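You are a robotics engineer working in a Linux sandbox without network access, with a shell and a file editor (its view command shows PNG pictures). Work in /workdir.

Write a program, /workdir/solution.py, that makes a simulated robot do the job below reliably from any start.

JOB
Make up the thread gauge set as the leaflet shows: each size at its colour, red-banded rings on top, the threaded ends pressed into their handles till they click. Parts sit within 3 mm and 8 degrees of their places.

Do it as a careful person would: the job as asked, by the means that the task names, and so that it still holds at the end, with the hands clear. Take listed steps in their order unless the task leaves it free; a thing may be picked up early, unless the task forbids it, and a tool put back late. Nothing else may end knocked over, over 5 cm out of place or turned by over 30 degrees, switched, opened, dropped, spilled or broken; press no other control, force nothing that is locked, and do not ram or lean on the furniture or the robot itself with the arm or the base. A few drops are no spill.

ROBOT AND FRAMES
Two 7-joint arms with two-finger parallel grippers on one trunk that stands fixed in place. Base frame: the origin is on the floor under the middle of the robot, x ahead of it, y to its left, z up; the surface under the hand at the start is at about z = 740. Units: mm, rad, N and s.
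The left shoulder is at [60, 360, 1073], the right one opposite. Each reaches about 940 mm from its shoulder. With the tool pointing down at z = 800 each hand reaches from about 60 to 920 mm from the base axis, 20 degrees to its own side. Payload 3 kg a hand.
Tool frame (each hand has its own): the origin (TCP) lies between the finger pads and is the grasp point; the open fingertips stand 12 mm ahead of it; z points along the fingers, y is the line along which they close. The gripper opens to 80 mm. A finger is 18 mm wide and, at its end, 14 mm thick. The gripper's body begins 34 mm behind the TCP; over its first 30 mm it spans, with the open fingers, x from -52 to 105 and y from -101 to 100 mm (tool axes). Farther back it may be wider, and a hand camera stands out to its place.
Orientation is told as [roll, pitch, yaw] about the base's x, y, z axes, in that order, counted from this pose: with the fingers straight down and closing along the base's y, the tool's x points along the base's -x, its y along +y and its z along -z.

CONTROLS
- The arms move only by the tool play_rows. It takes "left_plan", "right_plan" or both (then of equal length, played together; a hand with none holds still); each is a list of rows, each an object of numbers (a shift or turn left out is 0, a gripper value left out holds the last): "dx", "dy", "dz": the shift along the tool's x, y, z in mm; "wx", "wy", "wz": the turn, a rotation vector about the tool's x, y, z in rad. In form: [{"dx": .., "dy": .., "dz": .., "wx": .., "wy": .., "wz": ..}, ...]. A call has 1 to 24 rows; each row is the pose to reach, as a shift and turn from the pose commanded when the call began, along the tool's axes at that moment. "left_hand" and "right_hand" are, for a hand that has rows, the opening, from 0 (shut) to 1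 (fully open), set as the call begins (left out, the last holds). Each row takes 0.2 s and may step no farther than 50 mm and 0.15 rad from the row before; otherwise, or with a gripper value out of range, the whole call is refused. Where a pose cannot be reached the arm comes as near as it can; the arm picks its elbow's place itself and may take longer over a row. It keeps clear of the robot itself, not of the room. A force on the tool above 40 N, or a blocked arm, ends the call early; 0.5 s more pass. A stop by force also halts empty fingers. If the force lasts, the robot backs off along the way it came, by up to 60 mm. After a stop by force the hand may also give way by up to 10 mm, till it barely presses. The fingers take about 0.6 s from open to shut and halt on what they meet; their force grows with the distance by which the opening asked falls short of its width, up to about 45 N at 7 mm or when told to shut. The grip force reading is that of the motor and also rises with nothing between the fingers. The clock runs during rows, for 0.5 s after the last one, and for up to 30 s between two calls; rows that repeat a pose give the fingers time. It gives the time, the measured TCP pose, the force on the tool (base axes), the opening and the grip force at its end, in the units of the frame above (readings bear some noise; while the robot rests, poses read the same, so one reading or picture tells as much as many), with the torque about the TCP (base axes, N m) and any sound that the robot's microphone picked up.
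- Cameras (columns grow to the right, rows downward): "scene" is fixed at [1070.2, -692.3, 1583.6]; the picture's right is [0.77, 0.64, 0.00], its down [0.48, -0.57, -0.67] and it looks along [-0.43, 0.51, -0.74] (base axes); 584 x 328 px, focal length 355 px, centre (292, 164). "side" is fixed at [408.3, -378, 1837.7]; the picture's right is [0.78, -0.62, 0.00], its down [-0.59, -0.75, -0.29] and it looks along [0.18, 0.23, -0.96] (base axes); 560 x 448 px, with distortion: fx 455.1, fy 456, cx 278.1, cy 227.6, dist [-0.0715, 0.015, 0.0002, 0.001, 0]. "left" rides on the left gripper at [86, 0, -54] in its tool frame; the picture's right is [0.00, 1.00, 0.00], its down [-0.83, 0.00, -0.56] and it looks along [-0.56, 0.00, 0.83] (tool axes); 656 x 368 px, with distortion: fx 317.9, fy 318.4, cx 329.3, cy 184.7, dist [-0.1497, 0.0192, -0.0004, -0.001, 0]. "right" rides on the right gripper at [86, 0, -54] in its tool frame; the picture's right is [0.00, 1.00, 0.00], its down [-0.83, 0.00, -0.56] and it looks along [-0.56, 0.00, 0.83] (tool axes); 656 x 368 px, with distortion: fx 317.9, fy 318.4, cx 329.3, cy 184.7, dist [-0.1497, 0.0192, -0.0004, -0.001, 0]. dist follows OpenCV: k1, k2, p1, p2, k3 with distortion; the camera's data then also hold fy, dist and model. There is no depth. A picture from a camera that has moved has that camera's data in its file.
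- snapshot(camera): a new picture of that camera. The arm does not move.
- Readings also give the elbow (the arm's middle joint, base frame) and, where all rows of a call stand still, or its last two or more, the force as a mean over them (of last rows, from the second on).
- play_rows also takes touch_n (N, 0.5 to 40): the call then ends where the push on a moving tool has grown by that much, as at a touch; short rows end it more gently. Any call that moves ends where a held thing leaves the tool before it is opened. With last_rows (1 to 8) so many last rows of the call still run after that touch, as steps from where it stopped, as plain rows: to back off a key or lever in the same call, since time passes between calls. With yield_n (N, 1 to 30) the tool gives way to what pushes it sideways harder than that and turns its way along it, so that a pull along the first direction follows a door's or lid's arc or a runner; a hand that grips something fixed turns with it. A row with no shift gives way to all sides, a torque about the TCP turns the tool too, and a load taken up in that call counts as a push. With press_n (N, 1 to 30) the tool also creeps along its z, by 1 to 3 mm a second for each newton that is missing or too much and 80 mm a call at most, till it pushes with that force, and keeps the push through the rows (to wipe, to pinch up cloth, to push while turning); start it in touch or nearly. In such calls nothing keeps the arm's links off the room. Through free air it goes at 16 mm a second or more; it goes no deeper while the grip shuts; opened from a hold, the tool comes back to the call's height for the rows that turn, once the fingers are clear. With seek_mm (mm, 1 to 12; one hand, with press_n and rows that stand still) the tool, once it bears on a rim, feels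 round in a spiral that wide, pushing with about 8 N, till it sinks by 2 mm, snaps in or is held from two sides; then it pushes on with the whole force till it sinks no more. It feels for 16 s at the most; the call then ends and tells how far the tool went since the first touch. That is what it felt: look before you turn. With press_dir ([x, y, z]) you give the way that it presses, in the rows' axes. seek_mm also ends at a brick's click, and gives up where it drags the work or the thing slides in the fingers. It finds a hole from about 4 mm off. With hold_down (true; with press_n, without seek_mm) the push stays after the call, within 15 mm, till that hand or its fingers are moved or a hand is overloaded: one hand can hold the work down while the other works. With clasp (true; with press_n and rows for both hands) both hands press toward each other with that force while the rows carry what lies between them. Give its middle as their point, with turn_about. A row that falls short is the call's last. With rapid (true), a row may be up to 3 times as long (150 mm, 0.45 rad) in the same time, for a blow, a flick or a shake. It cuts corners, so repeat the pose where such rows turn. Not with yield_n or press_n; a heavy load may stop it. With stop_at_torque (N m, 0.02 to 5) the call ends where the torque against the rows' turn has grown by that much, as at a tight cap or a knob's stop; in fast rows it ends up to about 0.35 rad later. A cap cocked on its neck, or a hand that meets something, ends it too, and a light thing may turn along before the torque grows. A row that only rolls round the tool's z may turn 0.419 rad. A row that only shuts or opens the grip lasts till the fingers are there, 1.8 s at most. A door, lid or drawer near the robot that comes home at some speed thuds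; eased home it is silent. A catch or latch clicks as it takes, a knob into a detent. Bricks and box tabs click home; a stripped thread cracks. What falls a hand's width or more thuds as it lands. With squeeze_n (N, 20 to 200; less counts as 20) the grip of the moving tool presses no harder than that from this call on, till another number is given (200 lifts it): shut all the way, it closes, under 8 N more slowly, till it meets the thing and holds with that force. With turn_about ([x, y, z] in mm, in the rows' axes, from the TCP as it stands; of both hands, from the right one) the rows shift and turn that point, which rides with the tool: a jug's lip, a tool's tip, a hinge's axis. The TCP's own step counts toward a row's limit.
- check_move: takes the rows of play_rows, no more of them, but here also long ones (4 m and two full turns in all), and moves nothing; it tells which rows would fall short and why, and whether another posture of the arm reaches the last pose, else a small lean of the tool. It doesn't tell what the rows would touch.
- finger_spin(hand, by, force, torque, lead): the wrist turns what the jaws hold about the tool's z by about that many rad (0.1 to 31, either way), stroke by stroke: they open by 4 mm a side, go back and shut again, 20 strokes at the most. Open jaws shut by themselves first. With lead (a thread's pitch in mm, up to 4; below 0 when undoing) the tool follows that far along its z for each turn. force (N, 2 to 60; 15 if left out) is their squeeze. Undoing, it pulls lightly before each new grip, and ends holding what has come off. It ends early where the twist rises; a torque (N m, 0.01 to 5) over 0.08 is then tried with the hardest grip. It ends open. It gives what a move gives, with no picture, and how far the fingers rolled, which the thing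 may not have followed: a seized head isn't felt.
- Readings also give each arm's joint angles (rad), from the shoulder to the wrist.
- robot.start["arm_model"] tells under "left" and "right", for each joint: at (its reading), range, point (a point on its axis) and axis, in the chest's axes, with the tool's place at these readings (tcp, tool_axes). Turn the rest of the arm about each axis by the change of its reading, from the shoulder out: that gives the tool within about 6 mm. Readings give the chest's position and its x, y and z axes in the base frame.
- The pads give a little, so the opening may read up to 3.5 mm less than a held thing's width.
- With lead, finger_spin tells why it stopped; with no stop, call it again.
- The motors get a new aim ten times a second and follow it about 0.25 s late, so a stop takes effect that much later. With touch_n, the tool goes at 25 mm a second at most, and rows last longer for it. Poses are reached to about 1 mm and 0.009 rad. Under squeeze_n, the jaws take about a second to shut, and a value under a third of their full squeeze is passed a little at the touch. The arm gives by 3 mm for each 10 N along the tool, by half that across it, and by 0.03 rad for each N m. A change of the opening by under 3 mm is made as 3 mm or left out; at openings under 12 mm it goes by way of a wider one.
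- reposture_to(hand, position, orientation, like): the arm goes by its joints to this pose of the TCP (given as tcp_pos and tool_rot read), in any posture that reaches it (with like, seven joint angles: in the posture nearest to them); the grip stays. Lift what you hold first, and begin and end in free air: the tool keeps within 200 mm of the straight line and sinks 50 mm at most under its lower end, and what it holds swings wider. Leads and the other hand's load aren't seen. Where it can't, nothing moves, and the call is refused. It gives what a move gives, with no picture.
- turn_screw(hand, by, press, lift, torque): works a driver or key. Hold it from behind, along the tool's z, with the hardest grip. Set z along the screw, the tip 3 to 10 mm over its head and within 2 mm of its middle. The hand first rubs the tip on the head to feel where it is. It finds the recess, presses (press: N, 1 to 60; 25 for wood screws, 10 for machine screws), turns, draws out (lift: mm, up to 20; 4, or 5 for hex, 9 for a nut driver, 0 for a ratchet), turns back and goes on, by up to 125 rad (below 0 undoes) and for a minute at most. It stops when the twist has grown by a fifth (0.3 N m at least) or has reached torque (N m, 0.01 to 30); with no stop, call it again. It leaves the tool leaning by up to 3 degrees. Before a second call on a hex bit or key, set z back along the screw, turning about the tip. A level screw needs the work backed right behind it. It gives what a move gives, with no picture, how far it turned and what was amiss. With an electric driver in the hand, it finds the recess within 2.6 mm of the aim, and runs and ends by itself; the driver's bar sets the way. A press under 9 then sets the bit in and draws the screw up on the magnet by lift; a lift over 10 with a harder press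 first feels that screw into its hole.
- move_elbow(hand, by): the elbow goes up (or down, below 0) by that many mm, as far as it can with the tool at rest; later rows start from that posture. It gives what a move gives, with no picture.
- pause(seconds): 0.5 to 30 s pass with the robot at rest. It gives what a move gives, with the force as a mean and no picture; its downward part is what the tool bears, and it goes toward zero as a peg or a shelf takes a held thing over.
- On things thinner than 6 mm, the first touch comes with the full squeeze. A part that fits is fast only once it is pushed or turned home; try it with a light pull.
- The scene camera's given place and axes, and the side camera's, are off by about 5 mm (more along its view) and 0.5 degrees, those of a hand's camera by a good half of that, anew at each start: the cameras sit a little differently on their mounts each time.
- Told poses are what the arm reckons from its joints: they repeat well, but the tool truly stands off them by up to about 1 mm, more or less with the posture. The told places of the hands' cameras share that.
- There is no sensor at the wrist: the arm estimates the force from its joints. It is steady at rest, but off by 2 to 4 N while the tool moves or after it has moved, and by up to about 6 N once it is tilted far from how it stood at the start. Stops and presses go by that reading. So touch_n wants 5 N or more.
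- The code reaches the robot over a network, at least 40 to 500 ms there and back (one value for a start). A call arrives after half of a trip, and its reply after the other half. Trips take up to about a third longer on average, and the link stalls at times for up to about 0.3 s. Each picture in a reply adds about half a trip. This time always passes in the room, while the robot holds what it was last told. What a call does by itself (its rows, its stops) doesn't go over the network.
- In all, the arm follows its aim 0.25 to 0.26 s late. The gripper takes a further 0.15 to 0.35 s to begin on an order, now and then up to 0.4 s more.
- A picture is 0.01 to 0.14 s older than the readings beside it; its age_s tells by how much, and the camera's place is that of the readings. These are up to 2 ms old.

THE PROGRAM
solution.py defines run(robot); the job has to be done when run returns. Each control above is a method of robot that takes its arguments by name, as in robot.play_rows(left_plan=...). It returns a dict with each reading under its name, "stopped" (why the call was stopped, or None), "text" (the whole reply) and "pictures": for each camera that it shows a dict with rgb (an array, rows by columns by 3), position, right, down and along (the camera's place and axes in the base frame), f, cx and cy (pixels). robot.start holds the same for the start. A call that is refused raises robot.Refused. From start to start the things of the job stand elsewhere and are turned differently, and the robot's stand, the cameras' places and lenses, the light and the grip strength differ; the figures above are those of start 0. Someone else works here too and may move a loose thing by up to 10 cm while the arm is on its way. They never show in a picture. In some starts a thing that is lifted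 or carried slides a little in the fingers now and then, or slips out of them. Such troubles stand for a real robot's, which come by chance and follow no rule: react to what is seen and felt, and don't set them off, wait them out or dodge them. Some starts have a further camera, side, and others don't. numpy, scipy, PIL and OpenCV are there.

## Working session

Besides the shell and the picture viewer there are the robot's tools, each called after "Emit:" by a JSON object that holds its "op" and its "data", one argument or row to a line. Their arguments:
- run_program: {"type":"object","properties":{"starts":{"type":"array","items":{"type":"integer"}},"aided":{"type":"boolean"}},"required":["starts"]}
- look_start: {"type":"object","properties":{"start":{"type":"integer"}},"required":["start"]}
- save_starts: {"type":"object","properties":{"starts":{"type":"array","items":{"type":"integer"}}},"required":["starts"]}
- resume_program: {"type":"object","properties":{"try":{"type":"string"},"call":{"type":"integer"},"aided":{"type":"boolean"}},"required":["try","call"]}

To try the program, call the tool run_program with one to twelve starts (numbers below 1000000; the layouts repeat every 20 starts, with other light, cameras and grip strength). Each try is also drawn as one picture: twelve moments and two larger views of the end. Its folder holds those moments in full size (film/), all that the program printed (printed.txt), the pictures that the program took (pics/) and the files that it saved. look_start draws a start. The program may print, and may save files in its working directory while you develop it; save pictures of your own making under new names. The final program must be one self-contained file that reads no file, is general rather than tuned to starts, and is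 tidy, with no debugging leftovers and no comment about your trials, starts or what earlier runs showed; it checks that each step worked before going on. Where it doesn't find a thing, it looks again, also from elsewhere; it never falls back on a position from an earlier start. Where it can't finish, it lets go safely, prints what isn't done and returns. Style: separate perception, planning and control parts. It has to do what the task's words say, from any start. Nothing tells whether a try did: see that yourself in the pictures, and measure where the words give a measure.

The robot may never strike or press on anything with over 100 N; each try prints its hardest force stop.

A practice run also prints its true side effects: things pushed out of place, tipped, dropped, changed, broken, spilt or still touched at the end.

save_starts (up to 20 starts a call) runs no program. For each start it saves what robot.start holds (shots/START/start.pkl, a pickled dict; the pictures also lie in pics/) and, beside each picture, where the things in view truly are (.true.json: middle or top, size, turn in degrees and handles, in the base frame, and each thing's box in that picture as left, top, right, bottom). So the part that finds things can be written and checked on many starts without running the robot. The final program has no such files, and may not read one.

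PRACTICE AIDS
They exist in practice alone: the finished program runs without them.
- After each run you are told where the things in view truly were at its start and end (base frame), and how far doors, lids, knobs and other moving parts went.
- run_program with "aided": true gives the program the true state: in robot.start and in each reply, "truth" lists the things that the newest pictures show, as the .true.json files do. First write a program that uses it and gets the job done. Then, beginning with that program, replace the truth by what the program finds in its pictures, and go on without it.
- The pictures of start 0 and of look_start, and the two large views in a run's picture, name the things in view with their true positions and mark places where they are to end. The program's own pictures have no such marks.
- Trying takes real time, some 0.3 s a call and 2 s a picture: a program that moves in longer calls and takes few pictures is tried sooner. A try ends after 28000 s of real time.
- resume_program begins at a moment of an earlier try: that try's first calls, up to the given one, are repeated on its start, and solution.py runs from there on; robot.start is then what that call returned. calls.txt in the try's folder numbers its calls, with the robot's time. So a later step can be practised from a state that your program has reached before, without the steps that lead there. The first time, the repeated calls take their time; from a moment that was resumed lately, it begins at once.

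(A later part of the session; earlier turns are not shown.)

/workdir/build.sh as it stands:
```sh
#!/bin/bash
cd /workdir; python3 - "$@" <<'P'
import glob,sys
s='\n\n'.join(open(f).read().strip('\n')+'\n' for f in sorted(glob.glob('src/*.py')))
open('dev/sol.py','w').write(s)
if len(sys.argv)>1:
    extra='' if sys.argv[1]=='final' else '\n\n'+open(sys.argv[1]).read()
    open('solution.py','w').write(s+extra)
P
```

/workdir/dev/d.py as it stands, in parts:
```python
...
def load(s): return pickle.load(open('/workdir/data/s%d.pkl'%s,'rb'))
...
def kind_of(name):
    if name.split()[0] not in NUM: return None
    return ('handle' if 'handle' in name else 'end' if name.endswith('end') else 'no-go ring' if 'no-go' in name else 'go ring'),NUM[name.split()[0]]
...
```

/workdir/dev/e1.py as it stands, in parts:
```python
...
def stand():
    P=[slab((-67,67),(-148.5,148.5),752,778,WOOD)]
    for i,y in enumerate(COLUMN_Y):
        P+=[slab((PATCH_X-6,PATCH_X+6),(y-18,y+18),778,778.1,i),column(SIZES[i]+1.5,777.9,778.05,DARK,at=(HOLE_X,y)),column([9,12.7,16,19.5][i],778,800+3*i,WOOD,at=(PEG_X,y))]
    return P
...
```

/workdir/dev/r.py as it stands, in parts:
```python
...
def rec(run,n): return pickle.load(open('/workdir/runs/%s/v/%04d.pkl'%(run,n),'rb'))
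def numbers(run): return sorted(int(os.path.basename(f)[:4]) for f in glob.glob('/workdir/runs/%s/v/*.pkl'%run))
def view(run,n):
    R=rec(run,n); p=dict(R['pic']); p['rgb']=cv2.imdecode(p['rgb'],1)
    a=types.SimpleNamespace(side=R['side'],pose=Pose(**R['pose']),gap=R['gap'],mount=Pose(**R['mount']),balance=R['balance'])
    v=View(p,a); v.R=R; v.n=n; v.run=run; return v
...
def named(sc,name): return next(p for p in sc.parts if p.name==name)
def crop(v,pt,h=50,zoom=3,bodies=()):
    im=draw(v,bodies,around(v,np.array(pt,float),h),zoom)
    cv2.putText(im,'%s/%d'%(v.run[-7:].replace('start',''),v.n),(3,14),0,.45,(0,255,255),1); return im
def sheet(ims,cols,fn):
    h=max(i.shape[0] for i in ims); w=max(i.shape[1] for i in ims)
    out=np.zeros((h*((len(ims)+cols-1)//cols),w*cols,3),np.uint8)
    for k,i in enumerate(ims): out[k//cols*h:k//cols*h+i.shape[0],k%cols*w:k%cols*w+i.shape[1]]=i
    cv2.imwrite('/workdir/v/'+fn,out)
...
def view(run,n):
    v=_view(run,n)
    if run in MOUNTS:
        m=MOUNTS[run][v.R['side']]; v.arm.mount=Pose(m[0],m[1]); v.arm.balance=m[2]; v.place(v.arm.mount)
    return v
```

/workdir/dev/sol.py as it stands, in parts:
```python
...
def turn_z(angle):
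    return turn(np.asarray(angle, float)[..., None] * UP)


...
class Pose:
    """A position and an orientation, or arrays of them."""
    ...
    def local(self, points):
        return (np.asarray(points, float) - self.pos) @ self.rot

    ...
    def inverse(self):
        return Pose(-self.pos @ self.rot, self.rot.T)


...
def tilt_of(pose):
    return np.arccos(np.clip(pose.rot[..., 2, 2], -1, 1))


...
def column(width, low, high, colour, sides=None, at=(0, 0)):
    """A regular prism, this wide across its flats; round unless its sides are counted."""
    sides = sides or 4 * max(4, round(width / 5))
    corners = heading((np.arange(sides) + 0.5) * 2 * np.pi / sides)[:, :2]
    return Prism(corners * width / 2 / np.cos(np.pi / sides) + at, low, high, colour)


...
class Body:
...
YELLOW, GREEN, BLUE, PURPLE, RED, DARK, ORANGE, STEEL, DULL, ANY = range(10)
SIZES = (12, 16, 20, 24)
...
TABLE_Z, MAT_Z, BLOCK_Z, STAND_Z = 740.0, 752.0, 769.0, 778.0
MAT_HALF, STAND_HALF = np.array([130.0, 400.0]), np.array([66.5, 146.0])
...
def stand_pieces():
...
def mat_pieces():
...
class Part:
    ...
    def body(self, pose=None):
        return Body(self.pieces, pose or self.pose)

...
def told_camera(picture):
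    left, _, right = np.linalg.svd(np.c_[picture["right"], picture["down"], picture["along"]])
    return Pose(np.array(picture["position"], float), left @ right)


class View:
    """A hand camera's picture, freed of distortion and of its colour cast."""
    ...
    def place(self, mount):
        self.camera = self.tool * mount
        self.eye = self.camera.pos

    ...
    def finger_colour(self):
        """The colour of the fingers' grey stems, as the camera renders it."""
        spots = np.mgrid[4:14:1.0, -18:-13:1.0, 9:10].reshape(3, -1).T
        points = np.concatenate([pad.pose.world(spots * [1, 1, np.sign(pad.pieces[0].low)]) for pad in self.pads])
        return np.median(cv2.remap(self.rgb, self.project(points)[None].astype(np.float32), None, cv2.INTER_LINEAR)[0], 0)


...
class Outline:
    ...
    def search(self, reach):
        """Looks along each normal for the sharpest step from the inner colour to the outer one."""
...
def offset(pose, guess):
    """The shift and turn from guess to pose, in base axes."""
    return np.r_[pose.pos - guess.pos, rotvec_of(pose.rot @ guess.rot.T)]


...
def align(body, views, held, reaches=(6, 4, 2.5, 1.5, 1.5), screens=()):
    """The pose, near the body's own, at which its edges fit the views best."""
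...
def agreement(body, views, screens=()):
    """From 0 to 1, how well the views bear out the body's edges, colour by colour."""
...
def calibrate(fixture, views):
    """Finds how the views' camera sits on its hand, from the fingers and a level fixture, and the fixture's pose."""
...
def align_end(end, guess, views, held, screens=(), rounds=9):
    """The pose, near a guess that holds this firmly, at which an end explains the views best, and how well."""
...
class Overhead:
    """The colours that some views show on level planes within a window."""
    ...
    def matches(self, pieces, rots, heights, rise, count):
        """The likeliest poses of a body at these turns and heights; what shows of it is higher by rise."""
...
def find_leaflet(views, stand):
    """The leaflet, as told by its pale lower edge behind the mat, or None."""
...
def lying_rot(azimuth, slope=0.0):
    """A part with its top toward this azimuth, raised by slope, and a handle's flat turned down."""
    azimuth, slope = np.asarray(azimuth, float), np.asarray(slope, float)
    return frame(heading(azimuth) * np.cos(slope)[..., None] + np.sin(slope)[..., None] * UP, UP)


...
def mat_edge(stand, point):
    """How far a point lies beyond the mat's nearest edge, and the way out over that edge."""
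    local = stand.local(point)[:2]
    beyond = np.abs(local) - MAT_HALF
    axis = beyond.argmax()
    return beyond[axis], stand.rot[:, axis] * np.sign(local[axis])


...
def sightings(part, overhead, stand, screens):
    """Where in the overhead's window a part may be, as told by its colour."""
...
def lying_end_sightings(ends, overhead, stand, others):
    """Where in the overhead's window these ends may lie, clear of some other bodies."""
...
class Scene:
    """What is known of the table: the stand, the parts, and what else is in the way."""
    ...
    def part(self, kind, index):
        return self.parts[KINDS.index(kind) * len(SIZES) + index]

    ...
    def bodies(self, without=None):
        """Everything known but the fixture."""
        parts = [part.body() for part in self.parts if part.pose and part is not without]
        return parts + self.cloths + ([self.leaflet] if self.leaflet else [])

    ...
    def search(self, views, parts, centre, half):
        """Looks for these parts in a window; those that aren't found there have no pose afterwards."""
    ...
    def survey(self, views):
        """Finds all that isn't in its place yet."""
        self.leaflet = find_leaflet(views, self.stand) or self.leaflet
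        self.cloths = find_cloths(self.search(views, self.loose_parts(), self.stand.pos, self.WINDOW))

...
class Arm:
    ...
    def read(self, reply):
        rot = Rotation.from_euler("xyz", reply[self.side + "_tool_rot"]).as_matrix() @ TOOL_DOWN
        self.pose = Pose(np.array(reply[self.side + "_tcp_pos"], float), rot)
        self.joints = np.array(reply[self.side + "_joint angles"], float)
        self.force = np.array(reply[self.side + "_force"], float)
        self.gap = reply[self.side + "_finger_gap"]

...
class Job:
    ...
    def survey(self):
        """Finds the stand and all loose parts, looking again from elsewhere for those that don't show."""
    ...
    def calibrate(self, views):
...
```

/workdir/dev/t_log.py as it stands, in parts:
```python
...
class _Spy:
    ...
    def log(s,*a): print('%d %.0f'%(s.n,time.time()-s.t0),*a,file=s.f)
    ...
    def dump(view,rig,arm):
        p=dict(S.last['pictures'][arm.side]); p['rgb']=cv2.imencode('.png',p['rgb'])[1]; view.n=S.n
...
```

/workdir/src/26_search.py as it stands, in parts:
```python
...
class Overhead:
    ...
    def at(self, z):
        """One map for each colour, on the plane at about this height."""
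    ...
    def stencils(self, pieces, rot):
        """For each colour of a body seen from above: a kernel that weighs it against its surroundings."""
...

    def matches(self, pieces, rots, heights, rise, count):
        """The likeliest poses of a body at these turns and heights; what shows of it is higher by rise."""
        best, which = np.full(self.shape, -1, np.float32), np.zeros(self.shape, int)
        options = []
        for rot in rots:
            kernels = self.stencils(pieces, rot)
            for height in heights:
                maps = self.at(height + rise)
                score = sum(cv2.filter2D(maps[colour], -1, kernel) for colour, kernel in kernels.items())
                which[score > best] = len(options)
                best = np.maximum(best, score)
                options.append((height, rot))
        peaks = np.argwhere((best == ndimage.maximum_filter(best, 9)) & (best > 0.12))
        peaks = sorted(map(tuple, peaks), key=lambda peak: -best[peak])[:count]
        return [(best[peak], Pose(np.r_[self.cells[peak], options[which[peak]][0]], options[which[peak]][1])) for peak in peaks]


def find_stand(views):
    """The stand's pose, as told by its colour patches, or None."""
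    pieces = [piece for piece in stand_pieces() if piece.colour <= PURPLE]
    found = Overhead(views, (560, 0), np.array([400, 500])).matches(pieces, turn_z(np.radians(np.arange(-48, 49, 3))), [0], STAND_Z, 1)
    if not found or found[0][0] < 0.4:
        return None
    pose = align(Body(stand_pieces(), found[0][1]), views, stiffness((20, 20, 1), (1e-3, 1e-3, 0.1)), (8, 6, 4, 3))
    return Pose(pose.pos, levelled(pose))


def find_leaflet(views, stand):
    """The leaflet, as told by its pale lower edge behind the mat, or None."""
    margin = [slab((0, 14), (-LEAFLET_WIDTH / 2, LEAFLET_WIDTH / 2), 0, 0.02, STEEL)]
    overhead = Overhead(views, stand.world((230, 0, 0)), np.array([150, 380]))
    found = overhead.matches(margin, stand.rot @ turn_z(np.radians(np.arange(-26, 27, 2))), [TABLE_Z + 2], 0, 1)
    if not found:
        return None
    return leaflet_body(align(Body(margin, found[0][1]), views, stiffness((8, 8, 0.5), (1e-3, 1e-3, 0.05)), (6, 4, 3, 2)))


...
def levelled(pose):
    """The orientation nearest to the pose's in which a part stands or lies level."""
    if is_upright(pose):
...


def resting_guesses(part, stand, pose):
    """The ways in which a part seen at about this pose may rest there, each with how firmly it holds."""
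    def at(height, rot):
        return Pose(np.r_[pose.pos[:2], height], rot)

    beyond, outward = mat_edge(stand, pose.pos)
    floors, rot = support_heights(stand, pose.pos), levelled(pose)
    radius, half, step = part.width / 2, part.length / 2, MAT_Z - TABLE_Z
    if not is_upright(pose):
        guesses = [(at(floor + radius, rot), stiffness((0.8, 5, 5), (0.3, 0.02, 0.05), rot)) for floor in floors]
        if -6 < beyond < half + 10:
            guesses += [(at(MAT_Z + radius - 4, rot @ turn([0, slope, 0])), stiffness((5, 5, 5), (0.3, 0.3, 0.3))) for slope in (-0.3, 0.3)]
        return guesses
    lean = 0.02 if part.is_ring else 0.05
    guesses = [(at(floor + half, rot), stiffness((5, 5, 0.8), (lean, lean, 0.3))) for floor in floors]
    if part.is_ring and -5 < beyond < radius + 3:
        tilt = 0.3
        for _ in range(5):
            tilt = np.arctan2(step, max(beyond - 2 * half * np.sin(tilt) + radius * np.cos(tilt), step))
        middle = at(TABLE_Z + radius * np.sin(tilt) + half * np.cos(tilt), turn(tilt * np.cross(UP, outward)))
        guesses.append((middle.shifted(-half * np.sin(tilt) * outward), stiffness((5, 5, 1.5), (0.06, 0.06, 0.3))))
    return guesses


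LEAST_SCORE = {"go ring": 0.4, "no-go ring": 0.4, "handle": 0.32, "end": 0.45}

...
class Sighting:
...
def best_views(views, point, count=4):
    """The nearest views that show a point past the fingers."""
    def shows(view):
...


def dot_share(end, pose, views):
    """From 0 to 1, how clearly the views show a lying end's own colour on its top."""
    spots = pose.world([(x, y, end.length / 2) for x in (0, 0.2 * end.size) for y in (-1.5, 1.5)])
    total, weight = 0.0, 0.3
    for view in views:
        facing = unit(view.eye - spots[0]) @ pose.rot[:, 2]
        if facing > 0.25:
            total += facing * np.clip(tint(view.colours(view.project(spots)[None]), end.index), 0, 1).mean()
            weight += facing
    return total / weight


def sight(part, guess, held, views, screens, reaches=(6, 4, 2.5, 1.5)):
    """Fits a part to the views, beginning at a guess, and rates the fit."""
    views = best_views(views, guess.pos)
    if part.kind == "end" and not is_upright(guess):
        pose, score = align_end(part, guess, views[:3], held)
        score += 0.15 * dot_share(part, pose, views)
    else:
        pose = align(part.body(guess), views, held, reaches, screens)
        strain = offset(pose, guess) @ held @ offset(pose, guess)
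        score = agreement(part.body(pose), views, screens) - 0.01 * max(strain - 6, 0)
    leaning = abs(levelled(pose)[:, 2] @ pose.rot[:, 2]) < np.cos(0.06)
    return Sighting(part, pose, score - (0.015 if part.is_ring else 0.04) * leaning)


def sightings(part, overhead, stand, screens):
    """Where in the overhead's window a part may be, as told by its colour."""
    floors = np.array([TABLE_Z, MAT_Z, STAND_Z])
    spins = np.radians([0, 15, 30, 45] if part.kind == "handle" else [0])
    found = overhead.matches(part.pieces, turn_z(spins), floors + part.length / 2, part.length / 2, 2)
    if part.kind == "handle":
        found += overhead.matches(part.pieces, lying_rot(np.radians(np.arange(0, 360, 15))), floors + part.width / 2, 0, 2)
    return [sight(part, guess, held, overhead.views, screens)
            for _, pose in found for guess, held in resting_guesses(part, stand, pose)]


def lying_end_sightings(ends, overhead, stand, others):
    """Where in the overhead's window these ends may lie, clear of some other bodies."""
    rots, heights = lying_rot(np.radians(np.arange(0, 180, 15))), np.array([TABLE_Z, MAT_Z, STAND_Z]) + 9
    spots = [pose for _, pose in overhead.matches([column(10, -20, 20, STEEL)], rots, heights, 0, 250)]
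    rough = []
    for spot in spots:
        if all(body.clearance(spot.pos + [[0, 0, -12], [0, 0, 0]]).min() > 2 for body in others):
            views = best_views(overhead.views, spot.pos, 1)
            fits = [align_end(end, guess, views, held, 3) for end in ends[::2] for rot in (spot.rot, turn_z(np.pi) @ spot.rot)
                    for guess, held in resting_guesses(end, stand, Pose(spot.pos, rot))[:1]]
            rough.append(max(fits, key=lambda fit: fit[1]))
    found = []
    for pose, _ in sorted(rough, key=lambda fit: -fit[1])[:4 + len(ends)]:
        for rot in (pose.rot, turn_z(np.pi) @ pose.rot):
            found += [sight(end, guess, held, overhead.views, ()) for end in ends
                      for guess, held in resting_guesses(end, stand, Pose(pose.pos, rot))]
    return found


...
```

```bash
cd /workdir && grep -h -A1 -B3 "SETBACK the fingers" runs/01[456]*/log.txt | grep -v check: | sed 's/stopped in row \([0-9]*\) ([a-z]* hand): the force on the tool changed.*/TOUCH/' | cut -c1-150
```

```text
482 1711   review True 0.52 err [ 1.7 -1.6  0. ] t90/90
482 1711   approach True 0.47 err [-0.4 -1.8  0. ] t90/90
484 1713     play l {'touch_n': 8.0} [497.5 277.3 769.1] F [-0.9 -0.6 -0.6] g 33.0   
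487 1728   SETBACK the fingers shut to 8 mm instead of 16 mm
487 1728 == M12 end clock 841.7
--
493 1742   review True 0.52 err [-85.4 -50.7   0. ] t90/90
493 1742   approach True 0.58 err [-87.2 -52.3   0. ] t90/90
495 1749     play l {'touch_n': 8.0} [467.9 254.4 764.5] F [-0.9 -0.7  0.1] g 29.4 TOUCH
498 1773   SETBACK the fingers shut to 14 mm instead of 12 mm
498 1773 == M16 end clock 861.6
--
407 1554   review True 0.66 err [4.7 2.1 0. ] t90/90
407 1554   approach True 0.58 err [4.7 2.3 0. ] t90/90
409 1557     play l {'touch_n': 8.0} [513.1 384.5 764.3] F [-0.6  1.1  1.3] g 23.6   
412 1585   SETBACK the fingers shut to 11 mm instead of 7 mm
412 1585 == M12 end clock 769.7
--
355 1299   approach True 0.57 err [  1.9 -11.3   0. ] t90/90
357 1307     play l {'touch_n': 8.0} [519.4 411.4 771.1] F [-0.8 -0.2  2.9] g 56.4 TOUCH
358 1319     play l {'touch_n': 11.0} [519.6 411.1 771. ] F [-0.9 -0.1  2.8] g 56.4 TOUCH
359 1325   SETBACK the fingers met something on the way down
359 1325 == M20 end clock 673.7
--
716 2213   review True 0.50 err [ 52.2 -40.3   0. ] t90/90
716 2213   approach True 0.47 err [ 52.5 -39.8   0. ] t90/90
718 2217     play r {'touch_n': 8.0} [ 618.5 -480.4  764.9] F [ 1.6  0.1 -2.2] g 30.8   
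721 2231   SETBACK the fingers shut to 10 mm instead of 13 mm
721 2231 == M20 end clock 1351.3
--
287 822   review True 0.63 err [ 38.3 -44.6   0. ] t90/90
287 822   approach True 0.59 err [ 38.7 -44.7   0. ] t90/90
289 826     play l {'touch_n': 8.0} [527.  190.8 765.9] F [1.3 0.1 1.5] g 26.3   
292 844   SETBACK the fingers shut to 6 mm instead of 9 mm
292 844 == M12 end clock 415.9
--
103 383   approach True 0.86 err [ 1.1  0.1 -2.4] t2/0
105 390     play r {'touch_n': 8.0} [ 367.  -392.4  765. ] F [ 0.  -1.8 -0.9] g 68.0 stopped in row 4 (right hand): the force on the tool passed its l
106 395     play r {'touch_n': 11.0} [ 366.9 -392.5  764.7] F [2.1 1.4 7. ] g 68.0   
107 400   SETBACK the fingers met something on the way down
107 400 == M20 no-go ring clock 206.7
```

```bash
cd /workdir && python3 - <<'P'
import re,glob,collections
D=collections.defaultdict(list); Y=[]
for f in sorted(glob.glob('runs/01[456]*/log.txt')):
    for l in open(f):
        m=re.search(r'== (M\d+ [-a-z ]+) clock',l)
        if m: name=m[1]
        m=re.search(r'plan (\w+) (\w+) c\S+ b(\S+) o\S+ w(\S+)',l)
        if m: w=float(m[4]); b=m[3]
        m=re.search(r'picked gap (\S+)',l)
        if m: D[name,w].append(round(float(m[1])-w,1))
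        m=re.search(r'seated (M\d+ handle) (\w+) (\S+) .* yaw (\S+)',l)
        if m and 'handle' in name: Y.append((f[5:16],m[1],w,b,round((float(m[4])+90+30)%60-30) if m[4]!='None' else None))
for k in sorted(D): print(k,D[k])
print([y for y in Y if y[4] is None or abs(y[4])>3], len(Y))
P
```

```text
('M12 end', 6.7) [-1.2, -0.9]
('M12 end', 12.0) [-1.5, -1.5, -1.8, -1.3, -1.7, -1.6, -1.6, -1.6, -1.8, -1.4, -1.6, -1.8, -1.8]
('M12 end', 39.0) [-0.9, -0.8]
('M12 end', 40.0) [-1.8]
('M12 go ring', 37.0) [0.1, 0.1, 0.2, 0.3, 0.4, 0.6, 0.4, 0.1, 0.3, 0.2, 0.2, 0.1, 0.3]
('M12 handle', 17.0) [0.1, 0.0, -0.1, 0.0, 0.0, 0.0, -0.1, -0.1, 0.2, 2.8, 0.1, 0.1, 2.1, 0.2]
('M12 no-go ring', 37.0) [-0.2, 0.1, -0.1, 0.1, 0.0, -0.2, 0.2, -0.3, 0.0, 0.0, -0.1, 0.1, 0.0]
('M16 end', 9.0) [-1.1]
('M16 end', 16.0) [-1.7, -1.7, -1.7, -1.7, -1.7, -1.7, -1.6, -1.6, -1.6, -1.5, -1.6, -1.6, -1.8, -1.6, -1.4, -1.6, -1.6, -1.6, -1.8]
('M16 end', 41.0) [-0.4, -0.7, -0.8, -0.8]
('M16 go ring', 44.0) [-0.2, 0.5, 0.2, -0.1, 0.0, 0.0, -0.1, 0.0, 0.6, 0.5, 0.5, -0.2, 0.1, 0.1, -0.1]
('M16 handle', 21.0) [0.0, 0.1, 0.1, 0.1, 0.1, 0.0, 0.0, 0.0, 0.1, 3.3, 0.0, 0.0, 0.1, 0.1]
('M16 handle', 24.2) [-0.5]
('M16 handle', 75.0) [-0.6]
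('M16 no-go ring', 44.0) [0.1, -0.1, -0.1, -0.1, 0.0, 0.0, 0.2, 0.2, -0.1, 0.1, 0.2, -0.2, -0.3, -0.1]
('M20 end', 11.2) [-1.2, -0.9]
('M20 end', 20.0) [-0.8, -1.6, -1.6, -1.3, -1.3, -1.4, -1.2, -0.8, -0.5, -0.9, -1.4, -1.2, -1.4, -1.2]
('M20 end', 43.0) [-0.1]
('M20 end', 44.9) [-1.2, -1.5, -1.7]
('M20 go ring', 52.3) [0.2, 0.1, -0.3, 0.0, 0.2, -0.3, -0.4, 0.3, -0.2, 0.1, -0.2, 0.2, 0.3, -0.2]
('M20 handle', 19.0) [-0.5]
('M20 handle', 25.0) [0.2, 0.0, 0.0, 0.2, 2.9, 0.1, 0.1, -0.1, -0.1, 0.0, 0.1]
('M20 handle', 28.9) [-0.6, -0.3, -0.5]
('M20 handle', 75.0) [-0.2, -0.1]
('M20 no-go ring', 52.3) [-0.2, 0.1, 0.0, -0.6, -0.1, -0.7, -0.1, -0.4, -0.5, 0.1, 0.1, -0.4, -0.4, -0.2]
('M24 end', 24.0) [-1.2, -1.2, -1.1, -1.2, -0.7, -1.2, -1.1, -0.8, -1.6, -1.2, -0.5, -1.2, -1.0, -1.2]
('M24 end', 45.0) [-0.5, -0.1]
('M24 end', 47.4) [-2.3]
('M24 go ring', 57.3) [-0.3, 0.5, 0.7, -0.4, 0.4, 0.3, -10.4, 0.5, -0.5, -0.5, 0.5, -0.5, -0.3, -0.4, -0.5]
('M24 handle', 29.0) [0.0, -0.1, 0.0, -0.1, 0.0, -0.1, 0.1, 0.1, -0.1, 0.0]
('M24 handle', 33.5) [-0.5, -0.2, -0.7, -0.3, -0.4, -1.2, -0.2]
('M24 handle', 75.0) [-0.2]
('M24 no-go ring', 57.3) [-0.6, -0.2, -0.4, -0.5, 0.4, -0.1, -0.4, 0.1, -0.2, -0.3, 0.1, 0.3, 0.4, -0.2]
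[('015_start5/', 'M20 handle', 25.0, '0', 13), ('016_start13', 'M12 handle', 17.0, '0', -25), ('016_start13', 'M16 handle', 21.0, '0', -30), ('016_start8/', 'M12 handle', 17.0, '0', 19)] 56
```

```bash
cd /workdir && python3 - <<'P'
s=open('src/26_search.py').read()
a=s.index('def dot_share'); b=s.index('def sightings')
s=s[:a]+'''def sight(part, guess, held, views, screens, reaches=(6, 4, 2.5, 1.5)):
    """Fits a part to the views, beginning at a guess, and rates the fit."""
    views = best_views(views, guess.pos)
    if part.kind == "end":
        pose, score = align_end(part, guess, views[:3], held, screens)
    else:
        pose = align(part.body(guess), views, held, reaches, screens)
        strain = offset(pose, guess) @ held @ offset(pose, guess)
        score = agreement(part.body(pose), views, screens) - 0.01 * max(strain - 6, 0)
    leaning = abs(levelled(pose)[:, 2] @ pose.rot[:, 2]) < np.cos(0.06)
    return Sighting(part, pose, score - (0.015 if part.is_ring else 0.04) * leaning)


'''+s[b:]
s=s.replace('"end": 0.45}','"end": 0.55}').replace("align_end(end, guess, views, held, 3)","align_end(end, guess, views, held, rounds=3)")
s=s.replace('''    if part.is_ring and -5 < beyond < radius + 3:
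        tilt = 0.3
        for _ in range(5):
            tilt = np.arctan2(step, max(beyond - 2 * half * np.sin(tilt) + radius * np.cos(tilt), step))
''','''    if part.is_ring and -5 < beyond < radius + 10:
        tilt = 0.3
        for _ in range(5):
            tilt = np.arctan2(step, np.clip(beyond - 2 * half * np.sin(tilt) + radius * np.cos(tilt), step, 1.9 * radius))
''')
s=s.replace("floors + part.length / 2, part.length / 2, 2)","floors + part.length / 2, part.length / 2, 3)")
open('src/26_search.py','w').write(s)
P
./build.sh; cat > dev/e28.py <<'P'
# offline survey test on logged runs and on data/ layouts
from r import *
import time,types
cv2.setNumThreads(1)
def case(key):
    if isinstance(key,str):
        N=numbers(key)[:14]; V=[view(key,n) for n in N]; T={k:t for k,t in V[-1].R['truth'].items() if k[0]=='M'}
        return V,T,Pose(**rec(key,numbers(key)[14])['stand'])
    D=load(key); arms={}; V=[]
    for l in D['log']:
        if l['tag'] not in('over','survey','calib'): continue
        a=arms.setdefault(l['side'],types.SimpleNamespace(mount=None,balance=np.ones(3,np.float32),side=l['side']))
        a.pose=Pose(l['pos'],l['rot']); a.gap=l['gap']; a.mount=a.mount or a.pose.inverse()*told_camera(l['pic']); v=View(l['pic'],a); v.tag=l['tag']; v.run='d%d'%key; v.n=len(V); V.append(v)
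    for a in arms.values():
        g=np.array([v.finger_colour() for v in V if v.arm is a]); a.balance=np.median(g[:,1:2]/g,0).astype(np.float32)
    st=find_stand(V[:2])
    for a in arms.values():
        own=[v for v in V if v.arm is a]; st,a.mount=calibrate(Body(stand_pieces()+mat_pieces(),st),own[1:])
        for v in own: v.place(a.mount)
    T={'M%d %s'%(SIZES[kind_of(n)[1]],kind_of(n)[0]):t for n,t in D['truth'].items() if kind_of(n)}
    return [v for v in V if v.tag!='calib'],T,st
if __name__=='__main__':
  for key in sys.argv[1:]:
    key=int(key) if key.isdigit() else key
    V,T,st=case(key); S=Scene(); S.stand=st; t=time.time(); S.survey(V); out=[]
    for p in S.parts:
        tr=T.get(p.name)
        if p.pose is None: out.append(p.name+' MISSING'); continue
        if tr is None: out.append(p.name+' notruth'); continue
        tilt=np.degrees(tilt_of(p.pose)); e=p.pose.pos-tr['centre']
        if np.linalg.norm(e)>2.8 or abs(tilt-tr['tilt'])>4 or p.score<LEAST_SCORE[p.kind]+.06: out.append('%s %.2f %s t%d/%d'%(p.name,p.score,e.round(1),tilt,tr['tilt']))
    print(key,'%.0fs'%(time.time()-t),[round(float(p.score),2) for p in S.parts[12:]],out,flush=True)
    pickle.dump(dict(stand=st.__dict__,leaflet=S.leaflet and S.leaflet.pose.__dict__,cloths=[([(q.corners,q.low,q.high,q.colour) for q in c.pieces],c.pose.__dict__) for c in S.cloths],parts=[p.pose and p.pose.__dict__ for p in S.parts]),open('/workdir/v/scene%s.pkl'%str(key).split('start')[-1],'wb'))
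P
cd dev; export OMP_NUM_THREADS=1 OPENBLAS_NUM_THREADS=1; (python3 e28.py 015_start0 015_start1 015_start2 015_start3 015_start4 015_start5 016_start6 14 15 16 > ../v/o0.txt 2>&1 &) ; python3 e28.py 016_start7 016_start8 016_start9 016_start10 014_start11 016_start12 016_start13 17 18 19 > ../v/o1.txt 2>&1; sleep 15; cat ../v/o0.txt ../v/o1.txt
```

```text
015_start0 30s [0.78, 0.9, 0.88, 1.04] []
015_start1 36s [0.9, 0.88, 0.84, 1.04] ['M12 go ring MISSING', 'M16 handle 0.36 [-0.6 -0.4  0.8] t0/0']
015_start2 31s [0.94, 1.12, 0.81, 0.88] []
015_start3 34s [0.93, 0.97, 0.96, 1.24] ['M12 go ring MISSING']
015_start4 33s [0.74, 0.87, 0.92, 0.93] []
015_start5 33s [0.88, 0.97, 0.88, 0.95] []
016_start6 32s [0.97, 0.73, 0.78, 1.17] []
14 32s [0.96, 0.98, 0.92, 1.13] []
15 28s [0.82, 0.87, 0.88, 1.14] []
16 28s [0.68, 0.86, 0.87, 0.0] ['M24 end MISSING']
016_start7 31s [0.91, 0.97, 0.87, 0.94] []
016_start8 31s [0.94, 0.85, 0.9, 1.0] []
016_start9 34s [0.93, 0.85, 0.91, 1.03] []
016_start10 36s [0.78, 0.82, 1.26, 1.27] []
014_start11 33s [0.92, 1.07, 1.26, 0.98] []
016_start12 36s [1.06, 0.88, 1.35, 1.01] []
016_start13 35s [0.83, 1.0, 0.93, 0.98] []
17 33s [0.78, 0.87, 0.84, 0.98] []
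18 29s [0.87, 0.97, 0.84, 1.14] []
19 30s [1.03, 0.83, 1.32, 0.0] ['M24 end MISSING']
```

```bash
cd /workdir/dev && cat > e29.py <<'P'
from e28 import *
ims=[]
for key,name in (('015_start1','M12 go ring'),('015_start3','M12 go ring'),(16,'M24 end'),(19,'M24 end'),('015_start1','M16 handle')):
    V,T,st=case(key); S=Scene(); S.stand=st; p=named(S,name); c=np.array(T[name]['centre']); print(key,T[name],mat_edge(st,c))
    O=Overhead(V,c,np.array([100,100]))
    F=sightings(p,O,st,[])
    if p.kind=='end': F+=lying_end_sightings([p],O,st,[])
    for f in sorted(F,key=lambda f:-f.score)[:4]: print('  %.2f'%f.score,f.pose.pos-c,np.degrees(tilt_of(f.pose)))
    print('  stencil',[(round(float(s),2),q.pos-c) for s,q in O.matches(p.pieces,turn_z([0.]),np.array([740,752,778])+p.length/2,p.length/2,3)])
    b=max(F,key=lambda f:f.score)
    B=best_views(V,c); ims+=[crop(v,c,45,2.6,[p.body(b.pose)]) for v in B]+[np.zeros((9,9,3),np.uint8)]*(4-len(B))
sheet(ims,4,'a.png')
P
python3 e29.py
```

```text
015_start1 {'name': 'twelve millimetre go ring', 'centre': [365.0, 125.0, 753.0], 'size': [37.0, 37.0, 14.0], 'yaw': 95.0, 'tilt': 22, 'foot_top_z': [740.0, 767.0]} (np.float64(14.765564877773159), array([-1., -0.,  0.]))
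  0.12 [-14.39   7.18  -5.73] 0.06472744850218809
  0.11 [12.76 17.78  4.65] 45.70482279004961
  0.08 [ 8.03 18.26 -6.01] 0.03560548197636207
  0.05 [-102.57   53.87   -6.01] 0.03852107835073753
  stencil [(0.57, array([-14.,   8.,  32.])), (0.15, array([-100.,   54.,    6.])), (0.14, array([ 8., 18., -6.]))]
015_start3 {'name': 'twelve millimetre go ring', 'centre': [415.0, 257.0, 753.0], 'size': [37.0, 37.0, 14.0], 'yaw': 16.0, 'tilt': 22, 'foot_top_z': [739.0, 768.0]} (np.float64(14.48228664015852), array([-1., -0.,  0.]))
  0.91 [-2.15 -1.12  1.06] 19.016539903890717
  0.56 [-3.84 -1.23 -4.  ] 0.346938279496673
  0.50 [65.76 45.28  5.61] 1.117694063467646
  0.06 [66.36 58.93  6.13] 0.09857029667038465
  stencil [(0.49, array([66., 46.,  6.])), (0.48, array([-6., -2.,  6.])), (0.22, array([66., 60., 32.]))]
16 {'name': 'twenty-four millimetre go end', 'centre': [527.0, -642.0, 752.0], 'size': [24.0, 24.0, 45.0], 'yaw': -78.0, 'tilt': 90, 'foot_top_z': [738.0, 766.0]} (np.float64(107.29875212365636), array([-0., -1., -0.]))
  0.80 [ 0.92 -1.05  0.  ] 90.0
  0.59 [0.75 1.25 0.  ] 90.0
  0.20 [-87.12 -90.6    0.  ] 90.0
  0.17 [ 35.2  -94.88   0.  ] 90.0
  stencil []
19 {'name': 'twenty-four millimetre go end', 'centre': [451.0, -343.0, 764.0], 'size': [24.0, 24.0, 45.0], 'yaw': -167.0, 'tilt': 90, 'foot_top_z': [749.0, 779.0]} (np.float64(-20.997718419676573), array([-1.,  0.,  0.]))
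  1.05 [-0.3  0.2  0. ] 90.0
  1.05 [-0.27  0.08  0.  ] 90.0
  0.62 [-1.33  1.15  0.  ] 90.0
  0.61 [-1.37  1.01  0.  ] 90.0
  stencil [(0.16, array([-62. ,  38. ,  -1.5])), (0.14, array([-64. ,  60. ,  10.5]))]
015_start1 {'name': 'green plug gauge handle', 'centre': [604.0, 130.0, 789.0], 'size': [21.0, 24.0, 75.0], 'yaw': -173.0, 'tilt': 0, 'foot_top_z': [752.0, 827.0]} (np.float64(-35.76094440120052), array([ 1.,  0., -0.]))
  0.37 [-0.54 -0.45  0.86] 0.709320780016915
  0.20 [-53.59  81.54  -0.17] 2.109473123357875
  0.13 [-52.14  93.37 -26.47] 89.76029323651721
  0.07 [  8.48 -13.24 -26.52] 90.02606592005968
  stencil [(0.7, array([-2. ,  0. ,  0.5])), (0.39, array([-54. ,  80. , -11.5])), (0.33, array([-54. , -24. ,  26.5]))]
```

View /workdir/v/a.png

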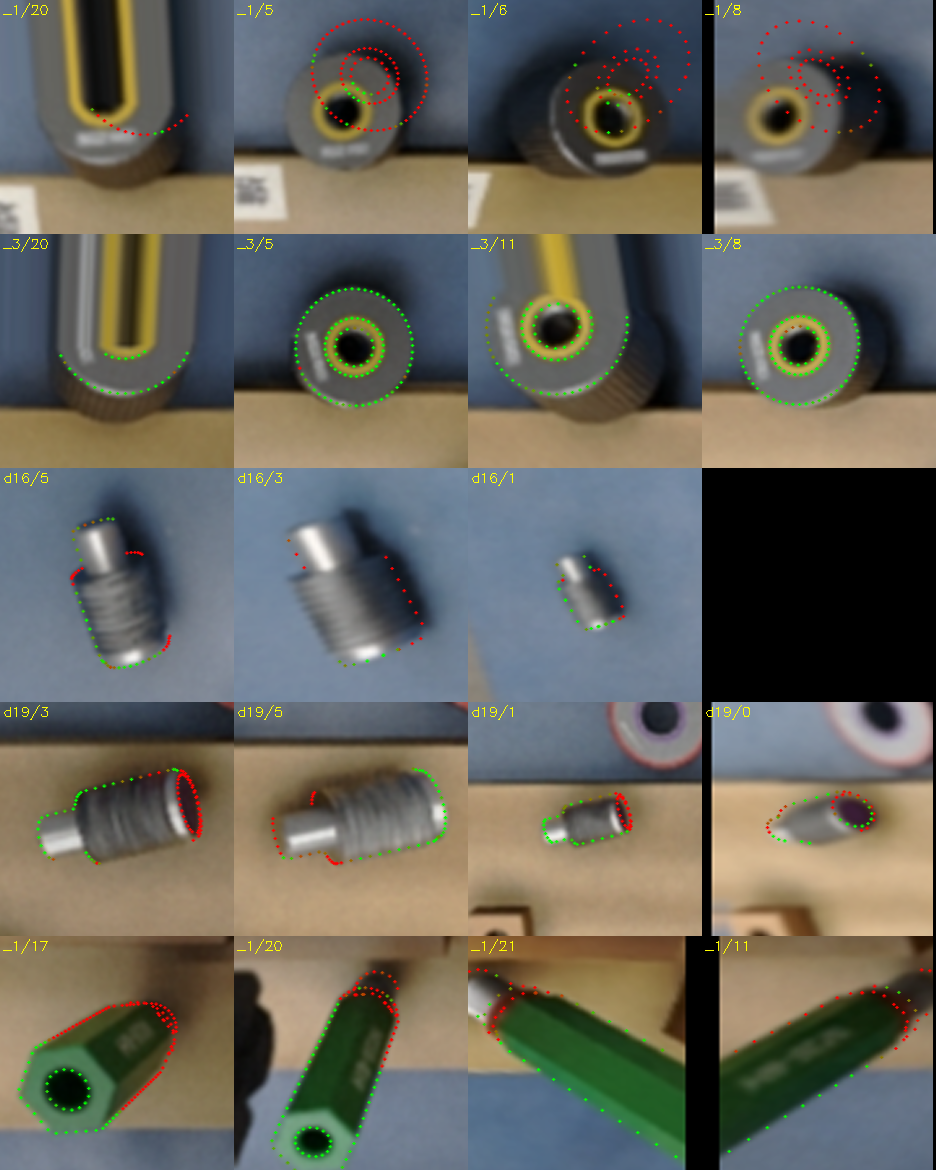

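```bash
cd /workdir/dev && cat > e30.py <<'P'
from e28 import *
for key,name in ((16,'M24 end'),(19,'M24 end'),('015_start3','M12 go ring')):
    V,T,st=case(key); S=Scene(); S.stand=st; p=named(S,name); c=np.array(T[name]['centre'])
    O=Overhead(V,st.pos,S.WINDOW)
    if p.is_ring:
        print([(round(float(s),2),st.local(q.pos)) for s,q in O.matches(p.pieces,turn_z([0.]),np.array([740,752,778])+p.length/2,p.length/2,8)],st.local(c)); continue
    rots, heights = lying_rot(np.radians(np.arange(0, 180, 15))), np.array([TABLE_Z, MAT_Z, STAND_Z]) + 9
    for w in (10,18):
        M=O.matches([column(w, -20, 20, STEEL)], rots, heights, 0, 2500)
        print(key,w,len(M),[(k,round(float(s),2),q.pos-c) for k,(s,q) in enumerate(M) if np.linalg.norm((q.pos-c)[:2])<25])
P
python3 e30.py
```

```text
16 10 413 [(5, 0.52, array([-0.58, -2.84, -3.  ])), (10, 0.49, array([-12.58,  13.16,  35.  ]))]
16 18 331 [(7, 0.62, array([ 1.42, -4.84, -3.  ])), (17, 0.46, array([-12.58,  13.16,  35.  ]))]
19 10 455 [(3, 0.56, array([-8.33,  5.79, 23.  ]))]
19 18 376 [(0, 0.68, array([ 1.67, -0.21, -3.  ])), (3, 0.64, array([-10.33,   5.79,  23.  ]))]
[(0.51, array([-79.62, 288.11, 759.17])), (0.47, array([-157.69,  236.21,  785.17])), (0.41, array([  6.26, 199.99, 759.17])), (0.41, array([ 28.38, 289.96, 759.17])), (0.28, array([266.04,  27.65, 785.17])), (0.25, array([  -6.4 , -305.99,  759.17])), (0.22, array([302.71, 539.6 , 785.17])), (0.22, array([-77.6 , 304.1 , 785.17]))] [-144.48  242.99  753.17]
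```

```bash
cd /workdir && python3 - <<'P'
s=open('src/26_search.py').read()
a=s.index('    def matches('); b=s.index('def find_stand')
s=s[:a]+'''    def floors(self, stand):
        """The heights of the table, the mat and the stand, each with the cells where a thing may rest on it."""
        local = np.abs((self.cells - stand.pos[:2]) @ stand.rot[:2, :2])
        beyond_mat, beyond_stand = (local - MAT_HALF).max(2), (local - STAND_HALF).max(2)
        return {TABLE_Z: beyond_mat > -10, MAT_Z: (beyond_mat < 20) & (beyond_stand > -10), STAND_Z: beyond_stand < 10}

    def matches(self, pieces, rots, floors, count, middle=0.0, top=0.0):
        """The likeliest poses of a body at these turns; its middle, and what shows of it, are so high over its floor."""
        best, which = np.full(self.shape, -1, np.float32), np.zeros(self.shape, int)
        options = []
        for rot in rots:
            kernels = self.stencils(pieces, rot)
            for floor, cells in floors.items():
                maps = self.at(floor + top)
                score = cells * sum(cv2.filter2D(maps[colour], -1, kernel) for colour, kernel in kernels.items())
                which[score > best] = len(options)
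                best = np.maximum(best, score)
                options.append((floor + middle, rot))
        peaks = np.argwhere((best == ndimage.maximum_filter(best, 9)) & (best > 0.12))
        peaks = sorted(map(tuple, peaks), key=lambda peak: -best[peak])[:count]
        return [(best[peak], Pose(np.r_[self.cells[peak], options[which[peak]][0]], options[which[peak]][1])) for peak in peaks]


'''+s[b:]
s=s.replace("turn_z(np.radians(np.arange(-48, 49, 3))), [0], STAND_Z, 1)","turn_z(np.radians(np.arange(-48, 49, 3))), {0: True}, 1, top=STAND_Z)")
s=s.replace("[TABLE_Z + 2], 0, 1)","{TABLE_Z + 2: True}, 1)")
a=s.index('def sightings('); b=s.index('    rough = []')
s=s[:a]+'''def sightings(part, overhead, stand, screens):
    """Where in the overhead's window a part may be, as told by its colour."""
    floors = overhead.floors(stand)
    spins = np.radians([0, 15, 30, 45] if part.kind == "handle" else [0])
    found = overhead.matches(part.pieces, turn_z(spins), floors, 4 if part.is_ring else 2, part.length / 2, part.length)
    if part.kind == "handle":
        found += overhead.matches(part.pieces, lying_rot(np.radians(np.arange(0, 360, 15))), floors, 2, part.width / 2, part.width / 2)
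    return [sight(part, guess, held, overhead.views, screens)
            for _, pose in found for guess, held in resting_guesses(part, stand, pose)]


def lying_end_sightings(ends, overhead, stand, others):
    """Where in the overhead's window these ends may lie, clear of some other bodies."""
    rots, floors = lying_rot(np.radians(np.arange(0, 180, 15))), overhead.floors(stand)
    spots = [pose for width, count in ((10, 200), (18, 50))
             for _, pose in overhead.matches([column(width, -20, 20, STEEL)], rots, floors, count, 9, 9)]
'''+s[b:]
s=s.replace("[:4 + len(ends)]","[:4 + 2 * len(ends)]")
open('src/26_search.py','w').write(s)
P
./build.sh; cat > dev/both.sh <<'P'
#!/bin/bash
cd /workdir/dev; export OMP_NUM_THREADS=1 OPENBLAS_NUM_THREADS=1
python3 $1 015_start0 015_start1 015_start2 015_start3 015_start4 015_start5 016_start6 14 15 16 > ../v/o0.txt 2>&1 &
python3 $1 016_start7 016_start8 016_start9 016_start10 014_start11 016_start12 016_start13 17 18 19 > ../v/o1.txt 2>&1; wait; cat ../v/o0.txt ../v/o1.txt
P
chmod +x dev/both.sh; dev/both.sh e28.py
```

```text
015_start0 33s [0.78, 0.9, 0.89, 1.04] []
015_start1 42s [0.9, 0.88, 0.85, 1.05] ['M16 handle 0.36 [-0.6 -0.4  0.8] t0/0']
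015_start2 35s [0.94, 1.12, 0.82, 0.88] []
015_start3 36s [0.93, 0.97, 0.96, 1.24] []
015_start4 35s [0.75, 0.87, 0.93, 0.93] []
015_start5 31s [0.88, 0.97, 0.88, 0.95] []
016_start6 33s [0.98, 0.73, 0.78, 1.17] []
14 32s [0.96, 1.0, 0.92, 1.13] []
15 34s [0.82, 0.87, 0.88, 1.14] []
16 32s [0.68, 0.87, 0.87, 0.71] ['M24 end 0.71 [386.3 368.6   0. ] t90/90']
016_start7 34s [0.91, 0.97, 0.87, 0.95] []
016_start8 32s [0.94, 0.86, 0.9, 1.0] []
016_start9 35s [0.93, 0.85, 0.91, 1.03] []
016_start10 38s [0.79, 0.82, 1.26, 1.27] []
014_start11 31s [0.92, 1.07, 1.26, 0.98] []
016_start12 34s [1.06, 0.89, 1.35, 1.01] []
016_start13 37s [0.84, 1.0, 0.93, 0.98] []
17 32s [0.78, 0.87, 0.86, 0.99] []
18 30s [0.87, 0.97, 0.84, 1.14] []
19 34s [1.03, 0.83, 1.32, 1.05] ['M16 handle 0.59 [2.5 1.6 7.1] t73/90']
```

```bash
cd /workdir/dev && cat > e30.py <<'P'
from e28 import *
V,T,st=case(16); S=Scene(); S.stand=st; c=np.array(T['M24 end']['centre'])
O=Overhead(V,st.pos,S.WINDOW); ends=S.parts[12:]; L=find_leaflet(V,st)
F=lying_end_sightings(ends,O,st,[L]); ims=[]; seen=[]
for f in sorted(F,key=lambda f:-f.score):
    if any(np.linalg.norm(f.pose.pos-q)<15 for q in seen): continue
    seen.append(f.pose.pos); print(f.part.name,'%.2f'%f.score,f.pose.pos,len(best_views(V,f.pose.pos))); ims.append(crop(best_views(V,f.pose.pos)[0],f.pose.pos,45,1.8,[f.part.body(f.pose)]))
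V,T,st=case(19); S=Scene(); S.stand=st; p=named(S,'M16 handle'); c=np.array(T[p.name]['centre']); print(T[p.name],mat_edge(st,c))
O=Overhead(V,c,np.array([100,100])); F=sightings(p,O,st,[])
for f in sorted(F,key=lambda f:-f.score)[:3]: print('  %.2f'%f.score,f.pose.pos-c,np.degrees(tilt_of(f.pose))); ims+=[crop(v,c,45,1.8,[p.body(f.pose)]) for v in best_views(V,c,2)]
sheet(ims,6,'a.png')
P
python3 e30.py
```

```text
M16 end 0.87 [545.72 220.96 760.  ] 4
M20 end 0.87 [ 608.88 -488.97  762.  ] 4
M20 end 0.74 [ 617.62 -422.37  762.  ] 4
M24 end 0.71 [ 913.27 -273.36  752.  ] 2
M12 end 0.68 [673.69 254.24 758.  ] 4
M16 end 0.65 [475.78 133.4  748.  ] 4
M16 end 0.61 [ 912.94 -255.38  748.  ] 2
M24 end 0.52 [ 896.18 -361.49  752.  ] 2
M16 end 0.51 [934.1  500.12 748.  ] 2
M24 end 0.41 [478.82 127.88 764.  ] 4
M12 end 0.37 [ 897.14 -254.92  746.  ] 3
{'name': 'green plug gauge handle', 'centre': [728.0, 99.0, 750.0], 'size': [21.0, 24.0, 75.0], 'yaw': 85.0, 'tilt': 90, 'foot_top_z': [735.0, 766.0]} (np.float64(37.0342903906151), array([ 1., -0., -0.]))
  0.64 [ 1.13 -0.25  0.8 ] 90.21990563012788
  0.61 [2.73 1.54 7.82] 71.37507160765789
  0.30 [21.85  0.1  -0.05] 89.03161331093766
```

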